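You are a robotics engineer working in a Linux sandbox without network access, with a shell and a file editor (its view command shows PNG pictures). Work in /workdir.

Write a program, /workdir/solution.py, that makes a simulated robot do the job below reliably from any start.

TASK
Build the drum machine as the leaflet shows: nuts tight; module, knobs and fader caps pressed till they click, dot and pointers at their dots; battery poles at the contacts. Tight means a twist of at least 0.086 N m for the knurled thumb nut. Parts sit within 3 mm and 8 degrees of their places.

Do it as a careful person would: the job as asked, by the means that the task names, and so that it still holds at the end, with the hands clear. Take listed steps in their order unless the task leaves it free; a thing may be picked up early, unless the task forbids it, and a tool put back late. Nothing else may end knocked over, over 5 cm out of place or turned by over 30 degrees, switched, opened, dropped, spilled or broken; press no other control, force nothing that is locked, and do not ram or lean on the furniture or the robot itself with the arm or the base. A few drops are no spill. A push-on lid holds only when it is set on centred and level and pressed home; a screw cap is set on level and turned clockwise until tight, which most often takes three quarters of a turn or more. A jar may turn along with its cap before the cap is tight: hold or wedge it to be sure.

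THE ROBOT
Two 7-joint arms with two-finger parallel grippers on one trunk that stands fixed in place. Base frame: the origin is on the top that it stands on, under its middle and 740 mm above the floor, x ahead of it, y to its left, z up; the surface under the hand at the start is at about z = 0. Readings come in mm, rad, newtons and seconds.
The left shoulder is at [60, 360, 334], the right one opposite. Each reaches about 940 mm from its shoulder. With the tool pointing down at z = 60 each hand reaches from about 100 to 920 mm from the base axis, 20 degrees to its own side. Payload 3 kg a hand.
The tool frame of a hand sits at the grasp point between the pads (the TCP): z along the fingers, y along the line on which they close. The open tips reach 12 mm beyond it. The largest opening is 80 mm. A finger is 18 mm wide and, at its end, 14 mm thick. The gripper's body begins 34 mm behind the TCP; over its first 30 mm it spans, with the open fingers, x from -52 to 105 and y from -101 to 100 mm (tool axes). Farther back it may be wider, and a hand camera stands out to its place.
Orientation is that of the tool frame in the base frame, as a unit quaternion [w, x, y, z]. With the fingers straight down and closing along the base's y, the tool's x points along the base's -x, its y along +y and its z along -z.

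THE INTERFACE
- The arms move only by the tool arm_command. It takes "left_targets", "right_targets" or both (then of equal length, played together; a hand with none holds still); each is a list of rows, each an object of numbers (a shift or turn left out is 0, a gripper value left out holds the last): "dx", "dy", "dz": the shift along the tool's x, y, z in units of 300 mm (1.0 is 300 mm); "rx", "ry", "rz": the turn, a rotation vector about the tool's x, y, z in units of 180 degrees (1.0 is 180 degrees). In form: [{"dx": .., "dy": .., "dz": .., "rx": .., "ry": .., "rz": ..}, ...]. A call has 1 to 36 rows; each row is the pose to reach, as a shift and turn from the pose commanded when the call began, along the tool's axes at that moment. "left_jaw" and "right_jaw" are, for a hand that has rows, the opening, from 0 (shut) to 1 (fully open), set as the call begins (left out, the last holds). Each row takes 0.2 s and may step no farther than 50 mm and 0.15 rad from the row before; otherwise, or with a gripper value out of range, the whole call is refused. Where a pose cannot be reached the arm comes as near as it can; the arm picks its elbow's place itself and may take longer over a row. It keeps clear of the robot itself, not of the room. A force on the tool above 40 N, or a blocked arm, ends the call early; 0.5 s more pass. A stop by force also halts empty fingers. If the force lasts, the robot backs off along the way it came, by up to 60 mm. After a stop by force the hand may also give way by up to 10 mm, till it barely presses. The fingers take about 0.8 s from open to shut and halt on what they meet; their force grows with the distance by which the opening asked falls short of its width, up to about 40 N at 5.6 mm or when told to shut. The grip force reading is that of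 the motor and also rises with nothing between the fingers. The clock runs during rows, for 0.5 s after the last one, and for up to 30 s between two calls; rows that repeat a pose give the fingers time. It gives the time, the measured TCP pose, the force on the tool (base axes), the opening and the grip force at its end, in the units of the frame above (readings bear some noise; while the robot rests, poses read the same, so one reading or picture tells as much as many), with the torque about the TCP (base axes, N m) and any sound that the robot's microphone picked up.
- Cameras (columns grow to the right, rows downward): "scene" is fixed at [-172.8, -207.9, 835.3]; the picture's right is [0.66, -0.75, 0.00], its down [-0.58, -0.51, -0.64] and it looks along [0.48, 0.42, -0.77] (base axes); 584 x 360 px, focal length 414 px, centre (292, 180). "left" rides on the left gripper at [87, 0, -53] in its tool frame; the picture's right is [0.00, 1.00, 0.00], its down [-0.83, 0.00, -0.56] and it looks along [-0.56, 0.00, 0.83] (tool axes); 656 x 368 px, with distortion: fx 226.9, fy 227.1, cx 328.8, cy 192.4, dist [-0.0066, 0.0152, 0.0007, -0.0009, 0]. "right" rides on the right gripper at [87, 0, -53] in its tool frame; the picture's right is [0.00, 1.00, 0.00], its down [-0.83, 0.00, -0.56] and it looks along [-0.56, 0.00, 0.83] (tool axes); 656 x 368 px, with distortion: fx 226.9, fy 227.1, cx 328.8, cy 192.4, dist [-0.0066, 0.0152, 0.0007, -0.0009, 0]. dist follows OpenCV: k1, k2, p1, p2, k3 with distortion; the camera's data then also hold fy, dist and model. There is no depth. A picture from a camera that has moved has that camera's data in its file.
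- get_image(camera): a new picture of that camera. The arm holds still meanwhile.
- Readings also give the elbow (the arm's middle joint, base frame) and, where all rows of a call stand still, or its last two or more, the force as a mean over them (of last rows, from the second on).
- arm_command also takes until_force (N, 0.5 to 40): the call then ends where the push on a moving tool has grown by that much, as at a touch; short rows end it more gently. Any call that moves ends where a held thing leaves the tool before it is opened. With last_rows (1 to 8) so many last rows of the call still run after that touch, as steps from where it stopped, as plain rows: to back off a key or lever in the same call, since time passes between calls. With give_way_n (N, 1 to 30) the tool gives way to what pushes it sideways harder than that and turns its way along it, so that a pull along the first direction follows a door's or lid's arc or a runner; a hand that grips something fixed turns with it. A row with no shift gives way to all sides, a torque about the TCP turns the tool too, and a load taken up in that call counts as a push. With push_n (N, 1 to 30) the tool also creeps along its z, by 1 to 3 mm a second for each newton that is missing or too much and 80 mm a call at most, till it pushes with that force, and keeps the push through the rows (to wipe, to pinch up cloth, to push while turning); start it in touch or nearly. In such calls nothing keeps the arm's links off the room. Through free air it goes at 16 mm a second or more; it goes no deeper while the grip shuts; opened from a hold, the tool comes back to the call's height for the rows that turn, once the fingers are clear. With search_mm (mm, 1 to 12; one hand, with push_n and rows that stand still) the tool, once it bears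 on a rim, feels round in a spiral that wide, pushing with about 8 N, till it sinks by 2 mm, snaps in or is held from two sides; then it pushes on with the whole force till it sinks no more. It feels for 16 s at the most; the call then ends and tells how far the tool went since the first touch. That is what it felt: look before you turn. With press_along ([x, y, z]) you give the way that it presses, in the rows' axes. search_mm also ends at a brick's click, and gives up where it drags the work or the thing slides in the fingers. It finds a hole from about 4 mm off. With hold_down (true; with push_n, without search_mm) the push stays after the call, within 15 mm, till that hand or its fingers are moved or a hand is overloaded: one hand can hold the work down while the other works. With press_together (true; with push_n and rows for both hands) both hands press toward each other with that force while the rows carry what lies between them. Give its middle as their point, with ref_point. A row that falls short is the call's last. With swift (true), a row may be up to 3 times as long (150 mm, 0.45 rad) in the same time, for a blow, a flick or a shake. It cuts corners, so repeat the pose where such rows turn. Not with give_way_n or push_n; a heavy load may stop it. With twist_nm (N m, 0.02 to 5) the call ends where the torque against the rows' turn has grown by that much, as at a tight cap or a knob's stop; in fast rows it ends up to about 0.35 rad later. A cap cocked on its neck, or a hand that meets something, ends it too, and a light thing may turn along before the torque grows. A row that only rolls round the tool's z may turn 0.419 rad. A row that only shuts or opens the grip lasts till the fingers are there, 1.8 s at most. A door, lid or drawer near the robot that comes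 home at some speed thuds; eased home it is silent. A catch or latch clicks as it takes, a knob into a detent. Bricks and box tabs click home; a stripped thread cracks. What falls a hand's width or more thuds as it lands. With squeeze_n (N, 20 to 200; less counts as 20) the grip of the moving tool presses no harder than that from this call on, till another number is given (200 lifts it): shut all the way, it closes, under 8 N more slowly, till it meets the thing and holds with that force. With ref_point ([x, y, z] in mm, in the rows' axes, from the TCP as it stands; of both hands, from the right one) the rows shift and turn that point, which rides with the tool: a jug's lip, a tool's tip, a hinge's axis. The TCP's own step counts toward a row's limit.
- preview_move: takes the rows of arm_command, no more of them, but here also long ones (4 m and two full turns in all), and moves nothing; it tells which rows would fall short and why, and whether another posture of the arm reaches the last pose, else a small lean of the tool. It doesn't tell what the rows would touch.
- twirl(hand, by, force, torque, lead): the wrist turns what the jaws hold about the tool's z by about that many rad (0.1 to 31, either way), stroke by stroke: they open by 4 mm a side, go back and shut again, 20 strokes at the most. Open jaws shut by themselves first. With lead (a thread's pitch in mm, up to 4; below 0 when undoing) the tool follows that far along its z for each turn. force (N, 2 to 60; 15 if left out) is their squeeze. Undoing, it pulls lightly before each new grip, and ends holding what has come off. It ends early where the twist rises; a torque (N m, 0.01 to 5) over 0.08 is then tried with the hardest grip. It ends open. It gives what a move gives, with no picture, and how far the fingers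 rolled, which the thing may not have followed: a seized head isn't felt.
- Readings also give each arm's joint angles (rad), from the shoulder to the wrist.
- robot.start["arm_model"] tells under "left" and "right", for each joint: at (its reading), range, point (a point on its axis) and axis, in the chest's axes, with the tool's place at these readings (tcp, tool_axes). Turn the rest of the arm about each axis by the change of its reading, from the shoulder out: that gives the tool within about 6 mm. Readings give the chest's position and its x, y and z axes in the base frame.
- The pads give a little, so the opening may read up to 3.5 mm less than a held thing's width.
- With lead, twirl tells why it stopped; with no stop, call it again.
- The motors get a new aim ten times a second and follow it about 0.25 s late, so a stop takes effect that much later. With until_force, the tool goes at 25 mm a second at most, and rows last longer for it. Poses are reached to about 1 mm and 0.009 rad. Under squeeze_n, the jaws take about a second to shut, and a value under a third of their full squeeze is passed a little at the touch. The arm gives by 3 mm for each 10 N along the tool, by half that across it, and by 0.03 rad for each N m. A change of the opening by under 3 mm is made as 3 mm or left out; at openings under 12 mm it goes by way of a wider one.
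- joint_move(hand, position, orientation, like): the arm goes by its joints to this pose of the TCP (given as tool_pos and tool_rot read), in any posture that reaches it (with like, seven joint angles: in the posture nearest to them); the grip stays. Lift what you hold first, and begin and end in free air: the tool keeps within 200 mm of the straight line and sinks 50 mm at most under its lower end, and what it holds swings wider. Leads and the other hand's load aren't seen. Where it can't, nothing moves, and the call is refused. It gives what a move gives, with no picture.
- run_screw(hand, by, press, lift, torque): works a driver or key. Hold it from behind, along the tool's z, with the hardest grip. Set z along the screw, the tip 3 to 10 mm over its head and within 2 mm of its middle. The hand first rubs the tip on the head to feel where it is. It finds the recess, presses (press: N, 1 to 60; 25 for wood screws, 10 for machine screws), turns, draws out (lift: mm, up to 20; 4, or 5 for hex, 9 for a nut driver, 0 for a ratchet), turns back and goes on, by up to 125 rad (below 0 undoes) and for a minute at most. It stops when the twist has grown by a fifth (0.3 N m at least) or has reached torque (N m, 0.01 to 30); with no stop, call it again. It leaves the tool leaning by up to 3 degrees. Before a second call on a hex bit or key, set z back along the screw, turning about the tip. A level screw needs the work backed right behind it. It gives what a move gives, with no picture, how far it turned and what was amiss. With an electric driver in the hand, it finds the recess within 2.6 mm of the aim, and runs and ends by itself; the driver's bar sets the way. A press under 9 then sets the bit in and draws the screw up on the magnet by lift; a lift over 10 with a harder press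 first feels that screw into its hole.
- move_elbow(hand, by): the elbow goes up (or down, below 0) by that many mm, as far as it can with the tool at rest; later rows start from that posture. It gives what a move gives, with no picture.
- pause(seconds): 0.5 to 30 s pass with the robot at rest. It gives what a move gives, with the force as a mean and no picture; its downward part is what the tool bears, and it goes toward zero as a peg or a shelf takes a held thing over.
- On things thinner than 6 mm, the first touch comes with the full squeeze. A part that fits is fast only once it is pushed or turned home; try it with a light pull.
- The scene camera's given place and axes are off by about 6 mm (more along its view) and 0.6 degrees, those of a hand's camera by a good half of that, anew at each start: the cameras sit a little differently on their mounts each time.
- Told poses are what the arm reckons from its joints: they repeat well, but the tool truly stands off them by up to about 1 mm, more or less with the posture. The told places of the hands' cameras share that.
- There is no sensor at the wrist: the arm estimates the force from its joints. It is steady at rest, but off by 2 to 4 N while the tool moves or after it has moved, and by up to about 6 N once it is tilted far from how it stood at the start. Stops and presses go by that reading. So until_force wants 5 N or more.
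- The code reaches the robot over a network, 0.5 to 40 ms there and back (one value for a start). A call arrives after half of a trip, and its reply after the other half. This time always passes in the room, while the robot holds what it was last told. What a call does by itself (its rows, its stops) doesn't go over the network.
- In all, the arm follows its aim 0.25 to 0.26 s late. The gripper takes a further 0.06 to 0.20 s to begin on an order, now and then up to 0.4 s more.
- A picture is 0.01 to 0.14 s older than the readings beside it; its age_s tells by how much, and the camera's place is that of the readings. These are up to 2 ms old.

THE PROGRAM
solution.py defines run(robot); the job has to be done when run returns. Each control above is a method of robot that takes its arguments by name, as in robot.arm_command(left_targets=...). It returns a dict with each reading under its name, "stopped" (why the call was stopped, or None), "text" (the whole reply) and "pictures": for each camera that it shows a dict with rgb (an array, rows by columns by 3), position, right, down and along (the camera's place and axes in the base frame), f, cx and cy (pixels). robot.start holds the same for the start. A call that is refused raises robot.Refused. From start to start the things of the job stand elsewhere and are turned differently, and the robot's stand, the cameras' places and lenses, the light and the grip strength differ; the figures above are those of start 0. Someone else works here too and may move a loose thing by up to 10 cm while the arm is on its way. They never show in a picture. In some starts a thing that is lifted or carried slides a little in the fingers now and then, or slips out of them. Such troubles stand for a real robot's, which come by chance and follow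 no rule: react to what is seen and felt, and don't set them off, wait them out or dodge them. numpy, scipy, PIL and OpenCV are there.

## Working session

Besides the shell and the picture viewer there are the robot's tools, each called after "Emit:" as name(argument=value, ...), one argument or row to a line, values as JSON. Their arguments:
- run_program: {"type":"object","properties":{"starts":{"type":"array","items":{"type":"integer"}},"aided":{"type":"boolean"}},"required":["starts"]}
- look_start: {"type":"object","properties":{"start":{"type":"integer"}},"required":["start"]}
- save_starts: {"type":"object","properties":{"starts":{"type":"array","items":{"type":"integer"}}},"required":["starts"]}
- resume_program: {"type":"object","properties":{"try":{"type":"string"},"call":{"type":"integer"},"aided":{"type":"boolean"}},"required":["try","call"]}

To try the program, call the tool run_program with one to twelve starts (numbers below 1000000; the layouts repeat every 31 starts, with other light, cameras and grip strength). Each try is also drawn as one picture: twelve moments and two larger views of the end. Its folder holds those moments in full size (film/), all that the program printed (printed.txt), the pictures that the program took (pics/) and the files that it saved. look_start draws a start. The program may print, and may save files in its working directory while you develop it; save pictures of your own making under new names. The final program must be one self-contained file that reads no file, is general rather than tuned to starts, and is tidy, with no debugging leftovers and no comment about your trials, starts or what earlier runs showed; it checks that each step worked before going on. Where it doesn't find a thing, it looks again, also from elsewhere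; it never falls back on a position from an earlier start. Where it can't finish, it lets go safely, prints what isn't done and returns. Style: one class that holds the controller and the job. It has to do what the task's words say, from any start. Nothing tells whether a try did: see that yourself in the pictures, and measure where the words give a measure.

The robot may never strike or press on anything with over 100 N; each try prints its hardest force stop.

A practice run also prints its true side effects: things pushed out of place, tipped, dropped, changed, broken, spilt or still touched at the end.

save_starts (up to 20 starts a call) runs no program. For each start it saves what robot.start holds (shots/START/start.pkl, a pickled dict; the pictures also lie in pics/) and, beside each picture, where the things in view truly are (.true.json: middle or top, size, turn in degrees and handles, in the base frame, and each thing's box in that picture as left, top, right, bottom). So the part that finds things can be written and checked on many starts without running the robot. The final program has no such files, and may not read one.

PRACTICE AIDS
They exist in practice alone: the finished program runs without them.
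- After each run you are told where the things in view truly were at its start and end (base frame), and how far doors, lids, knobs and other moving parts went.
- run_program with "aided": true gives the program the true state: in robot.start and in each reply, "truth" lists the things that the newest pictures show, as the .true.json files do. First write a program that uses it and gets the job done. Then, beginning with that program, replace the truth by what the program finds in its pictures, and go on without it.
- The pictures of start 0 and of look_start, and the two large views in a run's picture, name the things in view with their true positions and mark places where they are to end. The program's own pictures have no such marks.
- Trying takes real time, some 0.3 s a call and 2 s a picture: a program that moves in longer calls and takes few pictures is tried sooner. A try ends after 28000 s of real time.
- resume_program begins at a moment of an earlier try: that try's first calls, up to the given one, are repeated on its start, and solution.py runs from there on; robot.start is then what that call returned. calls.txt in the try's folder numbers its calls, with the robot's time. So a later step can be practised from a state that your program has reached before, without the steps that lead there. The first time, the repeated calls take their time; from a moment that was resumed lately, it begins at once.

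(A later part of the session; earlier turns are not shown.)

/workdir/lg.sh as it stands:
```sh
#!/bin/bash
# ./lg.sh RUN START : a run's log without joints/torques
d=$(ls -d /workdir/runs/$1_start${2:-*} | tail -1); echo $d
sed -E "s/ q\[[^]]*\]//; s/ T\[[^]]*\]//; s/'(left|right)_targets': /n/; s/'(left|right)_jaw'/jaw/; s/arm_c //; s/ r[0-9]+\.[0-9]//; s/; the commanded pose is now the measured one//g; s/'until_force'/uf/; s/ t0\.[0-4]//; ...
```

```bash
cd /workdir; cat src/60_watch.py src/65_handle.py
```

```text
    # ------------------------------------------------------------------ keeping track

    def _of_sort(self, sort, things):
        return [thing for thing in things if self._sort(thing) == sort]

    def _missing(self, sort):
        """How many parts of a sort are not accounted for."""
        known = [part for part in self.loose if not part.doubts] + [held.thing for held in self.held.values() if held]
        return STOCK.get(sort, 1) - len(self._of_sort(sort, known + self.done))

    def _update(self, view):
        """Brings the small parts' places up to date with a picture: someone may have moved one."""
        def pixel(part):
            return self._project(view, part.pose[:3, 3] + [0, 0, 8])

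        def plain(part):
            steep = np.linalg.norm(view.centre - part.pose[:3, 3]) < 2 * view.centre[2]
            return (part.kind != "plate" and not part.astray and steep
                    and not self._lookup(view.fingers, pixel(part), True))

        seen = list(filter(plain, self._parts_in([view])))
        for part in list(filter(plain, self.loose)):
            same = [other for other in self._of_sort(self._sort(part), seen) if self._apart(other, part) < 16]
            if same and self._apart(same[0], part) > 6:
                part.pose, part.measured = self._alike(part.kind, same[0].pose, part.pose), False
            elif not same and self._lookup(view.table, pixel(part), False):
                self._forget(part)
        for part in seen:
            sort = self._sort(part)
            wanted = len(self._of_sort(sort, self.done)) < STOCK[sort] and self._missing(sort) >= 0
            new = all(self._distance(other, part.pose[:3, 3]) > 6 for other in self.loose)
            if wanted and new and part.score > 0.6 and self._mapped(part) < 40:
                self.loose.append(part)
                self._unmap([part])

    def _forget(self, part):
        self.loose = [other for other in self.loose if other is not part]

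    def _alike(self, kind, pose, like):
        """Of the poses that are all one for a kind of part, the one turned most like another."""
        turn = SYMMETRY[kind] or 1e-3
        return pose @ self._pose(yaw=turn * np.round((self._yaw(like) - self._yaw(pose)) / turn))

    def _locate(self, view, kind, pose, ways, turn=0):
        """Fits a part to a picture: shifted along some ways by some steps, and turned within a range.

        The plate is large enough to be fitted in all six freedoms. The battery's band is as dark as
        a shadow, so it is told by its colour.
        """
        shots = self._part_shots(view, kind)
        if kind == "plate":
            return self._fit(shots, pose, np.eye(6), (9, 6, 3, 2), stiffness=0.5)
        hints = []
        if kind == "battery":
            unbanded = self._coloured(self._tint(view), "orange") | self._coloured(view, "red") | view.table
            band = self._along(self._ring(*MARKS[kind].shape)[::-1], 0.7)
            hints = [(view, cv2.blur(unbanded.astype(np.float32), (3, 3)), lambda pose: band, view.fingers)]
        turn *= kind != "nut"
        pose = self._hunt(shots + hints, pose, ways, np.arange(-turn / 2, turn / 2 + 1, 4))
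        freedoms = [(*way, 0, 0, 0) for way, _ in ways] + [(0, 0, 0, *30 * pose[:3, 2])] * bool(turn)
        fit = self._fit(shots, pose, freedoms, (2, 1.5), stiffness=0.3)
        if hints:
            fit.share = min(fit.share + 0.15, 1 - self._covers(view, unbanded, fit.pose, *MARKS[kind].shape))
        elif kind in MARKS:
            fine = self._fit(shots[1:], fit.pose, freedoms, (1.5, 1.5), stiffness=3.0)
            fit.pose, fit.share = fine.pose, min(fit.share + 0.2, fine.share)
        if kind == "knob" and fit.share > SURE:
            fit.pose = self._pointed(view, fit.pose)
        return fit

    def _pointed(self, view, pose):
        """A knob's pose, turned to the middle line of its pointer where that is well within its top."""
        x, y = np.mgrid[-2.6:2.7:0.2, 2.0:6.6:0.25]
        points = np.dstack([x, y, np.full_like(x, MARKS["knob"].shape[4])])
        line = pose
        for _ in range(3):
            shades = self._sample(view.light, self._project(view, self._apply(line, points)))[..., 0]
            weights = np.maximum(shades - shades.mean(0), 1e-9)
            middles = np.r_[self._apply(np.linalg.inv(line), pose[:3, 3])[0], (weights * x).sum(0) / weights.sum(0)]
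            slope, shift = np.polyfit(np.r_[0, y[0]], middles, 1, w=np.r_[2, np.ones(len(y[0]))])
            line = line @ self._pose(shift, yaw=-np.degrees(slope))
        return pose @ self._pose(yaw=self._yaw(np.linalg.inv(pose) @ line))

    def _covers(self, view, mask, pose, length, width, x, y, z):
        """The share of a level face of a part that a mask covers."""
        points = self._along(self._ring(0.65 * length, 0.65 * width, x, y, z), 1.0)[:, :3]
        return self._lookup(mask, self._project(view, self._apply(pose, points)), False).mean()

    def _measure(self, view, part):
        """Finds just how a part stands on the table, and tells whether it does so the right way up."""
        ways = [(way, np.arange(-13, 14)) for way in np.eye(3)[:2]]
        plate = part.kind == "plate"
        fit = self._locate(view, part.kind, part.pose if plate else self._standing(part),
                           ways, HANDLING[part.kind].turn)
        part.astray = fit.share < (SURE if plate else UPRIGHT)
        if not part.astray:
            part.pose, part.measured, part.doubts = fit.pose, True, 0
        elif plate:
            self._forget(part)
        return not part.astray

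    def _level_pad(self, view, seat):
        """The fit of a pad on a seat; it has no share if the picture looks more like a pad cocked on its switch."""
        shots = self._part_shots(view, "pad")
        cocked = [self._fit(shots, seat @ self._pose(yaw=yaw) @ self._pose(2.6, 0, 3, pitch=9),
                            ON_TABLE, (3, 2, 1.5), stiffness=1.0)
                  for yaw in range(0, 360, 90)]
        fit = self._fit(shots, seat, ON_TABLE, (2.5, 1.5), stiffness=1.0)
        fit.share *= fit.share > max(other.share for other in cocked) - 0.15
        return fit

    def _on_seat(self, view, step):
        """The pose of a step's part if a picture shows it on its seat or a little above it, else None."""
        ways = [(np.eye(3)[2], np.arange(-2, 7, 0.5)), (view.tool[:3, 1], np.arange(-2, 2.5, 0.5))]
        fit = (self._level_pad(view, self._seat(step)) if step.kind == "pad"
               else self._locate(view, step.kind, self._seat(step), ways, 360 if step.kind == "knob" else 24))
        length, width, _, top, x, y, _ = SOLIDS[step.kind][0]
        coloured = self._covers(view, self._coloured(self._tint(view), step.colour), fit.pose, length, width, x, y, top)
        return fit.pose if fit.share > SURE and (step.kind == "plate" or coloured > 0.25) else None

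    def _track_case(self, view, hide=()):
        """Finds just how the case stands, for the hand that took a picture over it; tells whether it is there.

        A little height and tilt are let in as well: they take up the arm's own errors in this posture.
        """
        shots = self._case_shots(view, hide)
        level = self._pose(*self.case.pose[:2, 3], 0.0, self._yaw(self.case.pose))
        rough = self._fit(shots, level, ON_TABLE, (7, 4, 2, 2))
        fine = self._fit(shots[:1], rough.pose, np.diag([1, 1, 0.75, 0.2, 0.2, 1]), (3, 2, 2), stiffness=2.0)
        if max(rough.share, fine.share - 0.25) < SURE:
            self._find_case(view.camera)
            return False
        self.case.pose = fine.pose
        return True

    def _find_case(self, hand):
        """Looks for the case from high above, near its last place."""
        x, y = self.case.pose[:2, 3]
        for dx, dy in ((0, 0), (80, -80), (80, 80)):
            view = self._look(hand, x + dx, y + dy)
            case = view and self._find_large("case", [view])
            if case:
                self.case.pose = case.pose
                return
        raise self.Trouble("the case is not to be seen")

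    def _search(self, sort, first=()):
        """Looks for a missing part of some sort: from some spots first, then all over the table."""
        hands = sorted(HANDS, key=self.parked.__contains__)
        examined = []
        for hand, *spot in [*first, *((hand, *spot) for hand in hands for spot in SURVEY_SPOTS[hand])]:
            with suppress(self.Trouble):
                self._take_over(hand, np.array(spot))
                view = self._look(hand, *spot)
                if view:
                    self._seek(view, sort, examined)
            if self._missing(sort) <= 0:
                return

    def _seek(self, view, sort, examined):
        """Adds the parts of a sort that a picture shows; those that are in doubt are examined, once."""
        if sort[0] == "plate":
            self.loose += filter(None, [self._find_plate(view) or self._find_large("plate", [view])])
            return
        self._update(view)
        for part in self._suspects(view, sort):
            if self._missing(sort) > 0 and all(self._apart(part, other) > 25 for other in examined):
                examined.append(part)
                if self._examine(part):
                    self.loose.append(part)

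    # ------------------------------------------------------------------ handling

    def _close_by(self, hand, pose):
        """Whether a hand is about straight over a pose."""
        change = self._between(self.aim[hand], self._raised(pose, self.aim[hand][2, 3] - pose[2, 3]))
        return np.linalg.norm(change[:3]) < 20 and np.linalg.norm(change[3:]) < 12

    def _hover(self, pick):
        """Brings a hand over a part and measures it; tells whether it can be taken as planned."""
        part = pick.part
        view = self._view_from(pick)
        self._update(view)
        if not any(part is other for other in self.loose):
            return False
        if not self._measure(view, part):
            self.barred.append(pick)
            return False
        return bool(self._close_by(pick.hand, part.pose @ pick.grip)
                    and self._pick(pick.hand, part, pick.grip, pick.opening, slack=SLACK))

    def _grasp(self, pick):
        """Shuts a hand on the part under it, and finds how that sits in the fingers."""
        hand, part = pick.hand, pick.part
        grip = part.pose @ pick.grip
        sight = part.pose[:3, 3] - self._apply(self.aim[hand], CAMERA)
        self._line(hand, self._raised(grip, self.aim[hand][2, 3] - grip[2, 3] - 8), grip,
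                   opening=pick.opening, until_force=12)
        part.measured = False
        self._expect_at(hand, grip)
        width = self._jaws(hand, 0, squeeze_n=200)
        if not 7 < width < pick.opening - 2.5:
            raise self.Trouble(f"the fingers did not shut on the {part.kind}")
        part.astray |= part.kind == "pad" and width > self._span("pad", pick.grip) + 1.5
        if not part.astray:
            part.pose = self._centred(hand, part.kind, part.pose, sight)
        self._forget(part)
        self.held[hand] = SimpleNamespace(thing=part, pose=np.linalg.inv(self._tool(hand)) @ part.pose,
                                          width=width, chances=2)

    def _centred(self, hand, kind, pose, sight):
        """The pose of a part that the fingers have shut on, given the line of sight on which it was seen before.

        They hide too much of a pad for a picture to add anything.
        """
        tool = self._tool(hand)
        across = tool[:3, 1]
        middle = self._apply(pose, (*HANDLE, 0) if kind == "plate" else (0, 0, 0))
        pose = self._shifted(pose, *(across * (across @ (tool[:3, 3] - middle))))
        ways = [(sight / np.linalg.norm(sight), np.arange(-2.5, 3, 0.5)), (across, (-0.5, 0, 0.5))]
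        fit = kind != "pad" and self._locate(self._snap(hand), kind, pose, ways, 64 * (kind == "knob"))
        return fit.pose if fit and fit.share > SURE else pose

    def _pick_up(self, pick):
        hand = pick.hand
        with self._trying(hand, pick.pose):
            self._grasp(pick)
        self._line(hand, self._raised(self.aim[hand], pick.pose[2, 3] - self.aim[hand][2, 3]), rest=0)

    def _check_hold(self, view):
        """Follows a part that has slid down or turned in the fingers; tells whether the picture shows it."""
        held = self.held[view.camera]
        kind = held.thing.kind
        ways = [(np.eye(3)[2], np.arange(-9, 2.5, 0.5)), (view.tool[:3, 1], (-0.5, 0, 0.5))]
        slips = product(range(-35, 36, 7), (0, 4, 8)) if kind == "plate" else [(0, 0)]
        fits = [self._locate(view, kind, view.tool @ self._pose(pitch=swing) @ self._pose(z=slide) @ held.pose,
                             ways, 120 * (kind == "knob")) for swing, slide in slips]
        fit = max(fits, key=lambda fit: fit.matched)
        if fit.share > SURE:
            held.pose = np.linalg.inv(view.tool) @ fit.pose
        return fit.share > SURE

    def _let_go(self, hand, free):
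        """Opens the fingers by so much and draws them straight up."""
        self.held[hand] = None
        self._jaws(hand, self.state[hand + "_width"] + free)
        self._draw_up(hand)

    def _draw_up(self, hand):
        self.aim[hand] = self._tool(hand)
        height = CARRY_HEIGHT + 22 - self.aim[hand][2, 3]
        if height > 5:
            self._line(hand, self._raised(self.aim[hand], max(height, 30)), rest=2)
            self.aim[hand] = self._tool(hand)

    def _set_down(self, hand, spots):
        """Sets what a hand holds on the table, in the handiest of some poses."""
        held = self.held[hand]
        poses = [spot @ np.linalg.inv(held.pose) for spot in spots]
        goals = [(self._dip(hand, pose, 0.0, held.width + 10, (), self._joints(hand), SLACK), pose) for pose in poses]
        for goal, pose in sorted((pair for pair in goals if pair[0]), key=lambda pair: pair[0].cost):
            self._update(self._view_from(goal))
            if self._dip(hand, pose, 0.0, held.width + 10, (), slack=SLACK):
                self._line(hand, self._raised(pose, 20), until_force=12, rest=0)
                self._expect_at(hand, self._raised(pose, 20))
                self._line(hand, self._raised(pose, -1), step=2.5, until_force=8)
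                held.thing.pose = self._tool(hand) @ held.pose
                held.thing.pose = self._standing(held.thing)
                self.loose.append(held.thing)
                return self._let_go(hand, 8.0)
        raise self.Trouble(f"there is no room to set the {held.thing.kind} down")

    def _put_aside(self, hand, lean=0.0):
        """Sets what a hand holds down at a free place: upright, or if it has fallen, with the tool at some lean."""
        held = self.held[hand]
        spots = []
        for yaw in range(0, 360, 45):
            pose = (self._down(0, 0, 0, yaw, lean) if held.thing.astray
                    else self._pose(yaw=yaw) @ np.linalg.inv(held.pose))
            lying = pose @ held.pose
            lowest = min(self._apply(lying, self._corners(*SOLIDS[held.thing.kind]))[:, 2].min(),
                         self._apply(pose, self._finger_points(held.width / 2))[:, 2].min() - 2.5,
                         (self._apply(pose, HAND_SPHERES[:, :3])[:, 2] - HAND_SPHERES[:, 3]).min() - 5)
            spots += [self._shifted(lying, *(spot[:2, 3] - lying[:2, 3]), -lowest * held.thing.astray)
                      for spot in self._spots(held.thing, self._yaw(lying), [hand])]
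        self._set_down(hand, spots)

    def _in_case(self, hand):
        """The pose of what a hand holds, in the case's frame."""
        return np.linalg.inv(self.case.pose) @ self._tool(hand) @ self.held[hand].pose

    def _insert(self, hand, step, grip):
        """Lowers the part in a hand onto its seat, feeling for the way in if it bears on a rim."""
        def sunk():
            return self.clicked and way.push or self._in_case(hand)[2, 3] < rest + 1.8

        way = HANDLING[step.kind]
        rest = way.rest + self._crowding(step, grip)
        pose = self._seat(step) @ grip
        over = self._shifted(pose, z=way.entry + 4 - step.seat[2])
        with self._trying(hand, self.aim[hand]):
            self._line(hand, self._shifted(pose, z=self.aim[hand][2, 3] - pose[2, 3] - 2), over, until_force=12)
            self._expect_at(hand, over)
        self._align(hand, over)
        self.clicked, self.run = False, 0.0
        self._line(hand, self._shifted(self.aim[hand], z=rest - 0.7 - way.entry - 4), step=2.5, until_force=9)
        if not sunk() and step.kind not in ("pad", "plate"):
            self._play(hand, [self.aim[hand]] * 3, push_n=8, search_mm=3)
        if not sunk():
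            self.shaken |= step.kind == "plate"
            raise self.Trouble(f"the {step.kind} does not go into its seat")

    def _point(self, hand):
        """Turns the knob in a hand on its shaft till it points at its dot."""
        for allowed in (1.2, 1.5, 2.5, 4.0):
            seen = self._check_hold(self._snap(hand))
            askew = self._yaw(self._in_case(hand))
            if abs(askew) < allowed:
                return seen or self._misgive("the knob's pointer is not to be seen")
            knob = self.aim[hand] @ self.held[hand].pose
            self._line(hand, knob @ self._pose(yaw=-askew) @ np.linalg.inv(self.held[hand].pose), rest=2)
        raise self.Trouble("the knob does not turn to its dot")

    def _press(self, hand, step):
        """Presses the part in a hand till it clicks."""
        for more in (0, 3, 6):
            if not self.clicked:
                self._play(hand, [self.aim[hand]] * 10, push_n=HANDLING[step.kind].push + more)
        if not self.clicked:
            self._misgive(f"the {step.kind} does not click")

    def _roll(self, hand, place, yaw, turn, opening=None, wait=0, **options):
        """Rolls a hand at a place by a turn that ends at a yaw, after some rows' wait for the jaws."""
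        count = int(abs(turn) / 23.5) + 1
        rows = [self._down(*place, yaw + turn * (row / count - 1)) for row in range(1, count + 1)]
        self._play(hand, [self.aim[hand]] * wait + rows, opening, **options)
        self._expect_at(hand, rows[-1])

    def _screw(self, hand, step):
        """Runs the nut in a hand down its stud in strokes of the wrist, shorter ones after a hitch, and tightens it."""
        back, on = self._stroke(hand, self._joints(hand))
        if back + on < 45:
            raise self.Trouble("the wrist has no room to turn the nut")
        if self.run:
            back, on = np.array([back, on]) * min(80 / (back + on), 1)
        end = self._yaw(self.aim[hand]) - on
        nut = self._tool(hand) @ self.held[hand].pose
        axis = (*nut[:2, 3], self._seat(step)[2, 3] + HANDLING["nut"].tips + TIP + 2)
        opening = SOLIDS["nut"][0][0] + HANDLING["nut"].free
        self.held[hand] = None
        self._jaws(hand, opening)
        self._line(hand, self._down(*axis, end + on), rest=0)
        turn = on
        while self.run < FREE_RUN:
            self.run += turn
            self._roll(hand, axis, end, -turn, 0, 2, squeeze_n=20)
            if self.state[hand + "_width"] < 10:
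                raise self.Trouble("the nut is not on its stud")
            turn = np.clip(FREE_RUN - self.run, 30, back + on) if self.run < FREE_RUN else min(back + on, 150)
            self._roll(hand, axis, end + turn, turn, opening, 1)
        for _ in range(int(1500 / turn)):
            self.run += turn
            self._call("twirl", hand=hand, by=np.radians(turn), torque=NUT_TORQUE, lead=PITCH)
            self.aim[hand] = self._tool(hand)
            if "torque asked" in self.state["text"]:
                return
            self._line(hand, self._down(*axis, end + turn), opening=opening, rest=0)
        raise self.Trouble("the nut does not get tight")
```

```bash
cd /workdir; cat src/70_job.py
```

```text
    # ------------------------------------------------------------------ the job

    def _fetch(self, step):
        """Takes up a part for a step, in a grip that can bring it to its seat; gives the hand."""
        sort = self._sort(step)
        for _ in range(16):
            if all(part.doubts for part in self._of_sort(sort, self.loose)):
                self._search(sort)
            parts = self._of_sort(sort, self.loose)
            if not parts:
                raise self.Trouble(f"no {step.colour} {step.kind} is to be seen")
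            parts = [part for part in parts if part.doubts == min(other.doubts for other in parts)]
            strays = [part for part in parts if part.astray or self._aloft(part)]
            if strays:
                self._right(strays[0])
                continue
            seatings = {hand: self._seatings(hand, step) for hand in HANDS}
            if not any(seatings.values()):
                self._relent()
                raise self.Trouble(f"neither hand reaches the {step.kind}'s seat")
            plan = self._plan(parts, step, seatings)
            if not plan or plan.cost > FLIP:
                plan = self._cheapest([plan, self._relay_plan(parts, step, seatings)])
            if not plan:
                self._look_closer(parts)
                raise self.Trouble(f"neither hand can bring the {step.kind} to its seat")
            hand = plan.pick.hand
            if step.kind == "plate" and plan.spot is None and self.gauged != hand:
                self._review(hand)
                self.gauged = hand if self._gauge(plan.seating, step) else None
            elif self._hover(plan.pick):
                self._pick_up(plan.pick)
                if plan.spot is None:
                    return hand
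                held = self.held[hand]
                held.chances = 0
                self._set_down(hand, [plan.spot @ self._pose(yaw=turn)
                                      for turn in (0, self._yaw(plan.pick.grip @ held.pose))])
        raise self.Trouble(f"the {step.kind} is not where it is seen")

    def _gauge(self, seating, step):
        """Measures the case with an empty hand from over a seat; gives the picture if the hand is still over it."""
        view = self._view_from(seating)
        return self._track_case(view) and self._close_by(seating.hand, self._seat(step) @ seating.grip) and view

    def _review(self, hand):
        """After a mishap, makes sure that the parts which lie loose in the case are still in their seats."""
        steps = [step for step in self.done if self.shaken and not HANDLING[step.kind].push]
        for view in self._circle([hand], self.case.pose, 3) if steps else []:
            if self._track_case(view):
                steps = [step for step in steps if not self._sits(view, step)]
        self.shaken = False
        self.done = [step for step in self.done if step not in steps]
        if steps:
            raise self.Trouble(f"the {steps[0].kind} is out of its seat")

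    def _deliver(self, hand, step):
        """Brings the part in a hand over its seat; gives the tool's pose on the part as it is to sit.

        The plate hides the case from the camera, so for it the case has to be gauged beforehand.
        """
        held = self.held[hand]
        held.chances -= 1
        for _ in range(4):
            ready = held.chances >= 0 and (self.gauged == hand if step.kind == "plate" else not held.thing.astray)
            seating = ready and self._cheapest(self._seatings(hand, step))
            if not seating:
                self._put_aside(hand)
                raise self.Trouble(f"the {step.kind} has to be taken anew")
            turn = seating.grip @ held.pose
            view = self._view_from(seating)
            if step.kind != "pad":
                self._check_hold(view)
            grip = turn @ np.linalg.inv(held.pose)
            if step.kind == "plate" or self._track_case(view, self._hulls(step.kind, view.tool @ held.pose)):
                if self._close_by(hand, self._seat(step) @ grip):
                    return grip
        raise self.Trouble(f"the {step.kind} does not come over its seat")

    def _regrip(self, step):
        """Takes hold again of a part that was left on its seat; gives the hand."""
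        seating = self._cheapest(seating for hand in HANDS for seating in self._seatings(hand, step))
        view = seating and self._gauge(seating, step)
        if not view:
            self._relent()
            raise self.Trouble(f"no hand comes over the {step.kind}")
        pose = self._on_seat(view, step)
        if pose is None:
            self.placed, self.lost = None, SimpleNamespace(thing=step, hand=seating.hand)
            raise self.Trouble(f"the {step.kind} has left its seat")
        vars(seating).update(part=self._thing(*self._sort(step), pose),
                             opening=self._span(step.kind, seating.grip) + HANDLING[step.kind].free)
        self._grasp(seating)
        return seating.hand

    def _relent(self):
        """Lets the hands come closer to the robot and to what the map holds, and in the end try again what has failed.

        The map makes things a little larger than they are.
        """
        self.leeway += 2 * (self.leeway < (6 if self.berth > ROBOT_GAP else 12))
        self.berth -= 4
        if self.berth < ROBOT_GAP - 8:
            self.berth, self.barred = ROBOT_GAP, []

    def _misgive(self, reason):
        """Has a part's last work done again; if that changes nothing, says so and leaves it be."""
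        self.misgivings += 1
        if self.misgivings <= 2:
            raise self.Trouble(reason)
        print(f"Not sure: {reason}.")

    def _sits(self, view, step):
        pose = self._on_seat(view, step)
        miss = np.full(6, np.inf) if pose is None else self._between(self._seat(step), pose)
        return np.linalg.norm(miss[:3]) < 4 and abs(miss[5]) < 8

    def _verify(self, hand, step):
        """Checks in a picture, and if that leaves doubt from other sides, that a step's part sits as it should."""
        def shown(view):
            return (step.kind == "plate" or self._track_case(view)) and self._sits(view, step)

        if (not shown(self._snap(hand))
                and not all(map(shown, self._circle([hand], self._pose(*self._seat(step)[:2, 3]), 2)))):
            self._misgive(f"the {step.kind} does not sit right")

    def _arrange(self):
        """Puts those pads first that a hand can hardly set in without a finger on the next seat in the row."""
        def rank(step):
            costs = [seating.cost for hand in HANDS if step.kind == "pad" for seating in self._seatings(hand, step)
                     if abs(seating.grip[0, 1]) < 0.5]
            return list(HANDLING).index(step.kind), -max(min(costs, default=np.inf), FLIP / 2)

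        self.steps.sort(key=rank)

    def _undone(self):
        return [step for step in self.steps if step not in self.done]

    def _attempt(self):
        """Does what is left of the next step.

        A nut looks the same from both ends; if it has only spun on its stud, it is on its head.
        """
        step = self._undone()[0]
        way = HANDLING[step.kind]
        hand = next((hand for hand in HANDS if self.held[hand]), None)
        if self.placed:
            hand = self._regrip(step)
            part = self.held[hand].thing
            part.inverted = step.kind == "nut" and self.run > 2 * FREE_RUN
            part.astray |= part.inverted
            if part.inverted or not way.push and step.kind != "nut":
                self.placed = None
                self._draw_up(hand)
        if not self.placed:
            hand = hand or self._fetch(step)
            self._insert(hand, step, self._deliver(hand, step))
            self.placed = step
        if step.kind == "knob" and not self.clicked:
            self._point(hand)
        if way.push:
            self._press(hand, step)
        if step.kind == "nut":
            with self._trying(hand, self._raised(self.aim[hand], CARRY_HEIGHT - way.rest)):
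                self._screw(hand, step)
        self._let_go(hand, way.free)
        self._verify(hand, step)
        self.done.append(step)

    def _recover(self):
        """Gets the hands up and free after some trouble, and looks for what has slipped out of them."""
        self.gauged = None
        for hand in HANDS:
            if self._tool(hand)[2, 3] < CARRY_HEIGHT and (self.placed or not self.held[hand]):
                self.aim[hand] = self._tool(hand)
                self._let_go(hand, 5.0)
            self._draw_up(hand)
            with suppress(self.Trouble):
                self._back_off(hand)
        lost, self.lost = self.lost, None
        if lost and not self.placed:
            self._search(self._sort(lost.thing), [(lost.hand, *self._tool(lost.hand)[:2, 3], 300.0)])

    def _complete(self, action):
        """Tries something till it works, and recovers in between. A fit that breaks down counts as trouble."""
        for attempt in range(ATTEMPTS):
            try:
                if attempt:
                    self._recover()
                return action()
            except (self.Trouble, ValueError, cv2.error):
                if attempt == ATTEMPTS - 1:
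                    raise

    def _withdraw(self):
        """Sets down what is still held and takes the hands up and away."""
        for hand in HANDS:
            if self.held[hand] and self.placed:
                self._let_go(hand, 5.0)
            self._draw_up(hand)
            if self.held[hand]:
                self._put_aside(hand)
            if self.case:
                self._park(hand, self.case.pose[:3, 3])

    def build(self):
        """Does the whole job, or as much of it as it can."""
        try:
            self._complete(self._survey)
            self._arrange()
            while self._undone():
                self._complete(self._attempt)
                self.barred, self.leeway, self.berth = [], 0.0, ROBOT_GAP
                self.placed, self.misgivings = None, 0
        except Exception as trouble:
            print(f"Stopped: {trouble}.")
            print("Not done:", ", ".join(f"{step.colour} {step.kind}" for step in self._undone()))
        try:
            self._complete(self._withdraw)
        except Exception as trouble:
            print(f"The hands could not be taken away: {trouble}.")
```

```bash
cd /workdir; ./lg.sh 055 1012 > tmp/l.txt; grep -n "STEP\|TROUBLE\|CASE\|case" tmp/l.txt | sed -n 1,200p | cut -c1-170 | awk '/STEP 12/{f=1} f' | head -70
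```

```text
757:STEP 12 nut yellow t732 real 1163 call 391
810:TROUBLE attempt the nut does not go into its seat @ ['_insert', '_insert']
812:STEP 12 nut yellow t791 real 1248 call 424
823:FOUND case ('[322.58 57.33 0. ] y-177.5', np.float64(0.9301801801801802))
843:TROUBLE attempt the nut does not go into its seat @ ['_insert', '_insert']
845:STEP 12 nut yellow t824 real 1329 call 442
854:TROUBLE attempt the nut has to be taken anew @ ['_deliver', '_deliver']
855:STEP 12 nut yellow t835 real 1347 call 449
884:TROUBLE attempt the nut does not go into its seat @ ['_insert', '_insert']
886:STEP 12 nut yellow t858 real 1388 call 465
900:TROUBLE attempt the nut does not go into its seat @ ['_insert', '_insert']
902:STEP 12 nut yellow t868 real 1417 call 472
911:TROUBLE attempt the nut has to be taken anew @ ['_deliver', '_deliver']
912:STEP 12 nut yellow t880 real 1436 call 479
972: TRUTH drum machine case [327.0, 58.0, 26.0] -178.0 0 [0.0, 52.0]
974:STEP 13 knob black t990 real 1655 call 520
1029: TRUTH drum machine case [327.0, 58.0, 26.0] -178.0 0 [0.0, 52.0]
1031:STEP 14 knob teal t1027 real 1717 call 549
1074: TRUTH drum machine case [326.0, 57.0, 26.0] -178.0 0 [0.0, 52.0]
1075:STEP 15 knob black t1056 real 1778 call 569
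1121: TRUTH drum machine case [326.0, 57.0, 26.0] -178.0 0 [0.0, 52.0]
1122:STEP 16 knob teal t1082 real 1828 call 589
1172: TRUTH drum machine case [326.0, 57.0, 26.0] -178.0 0 [0.0, 52.0]
1174:STEP 17 cap orange t1123 real 1916 call 613
1212: TRUTH drum machine case [326.0, 58.0, 26.0] -178.0 0 [0.0, 52.0]
1213:STEP 18 cap orange t1150 real 1983 call 632
1251: TRUTH drum machine case [326.0, 58.0, 26.0] -178.0 0 [0.0, 52.0]
```

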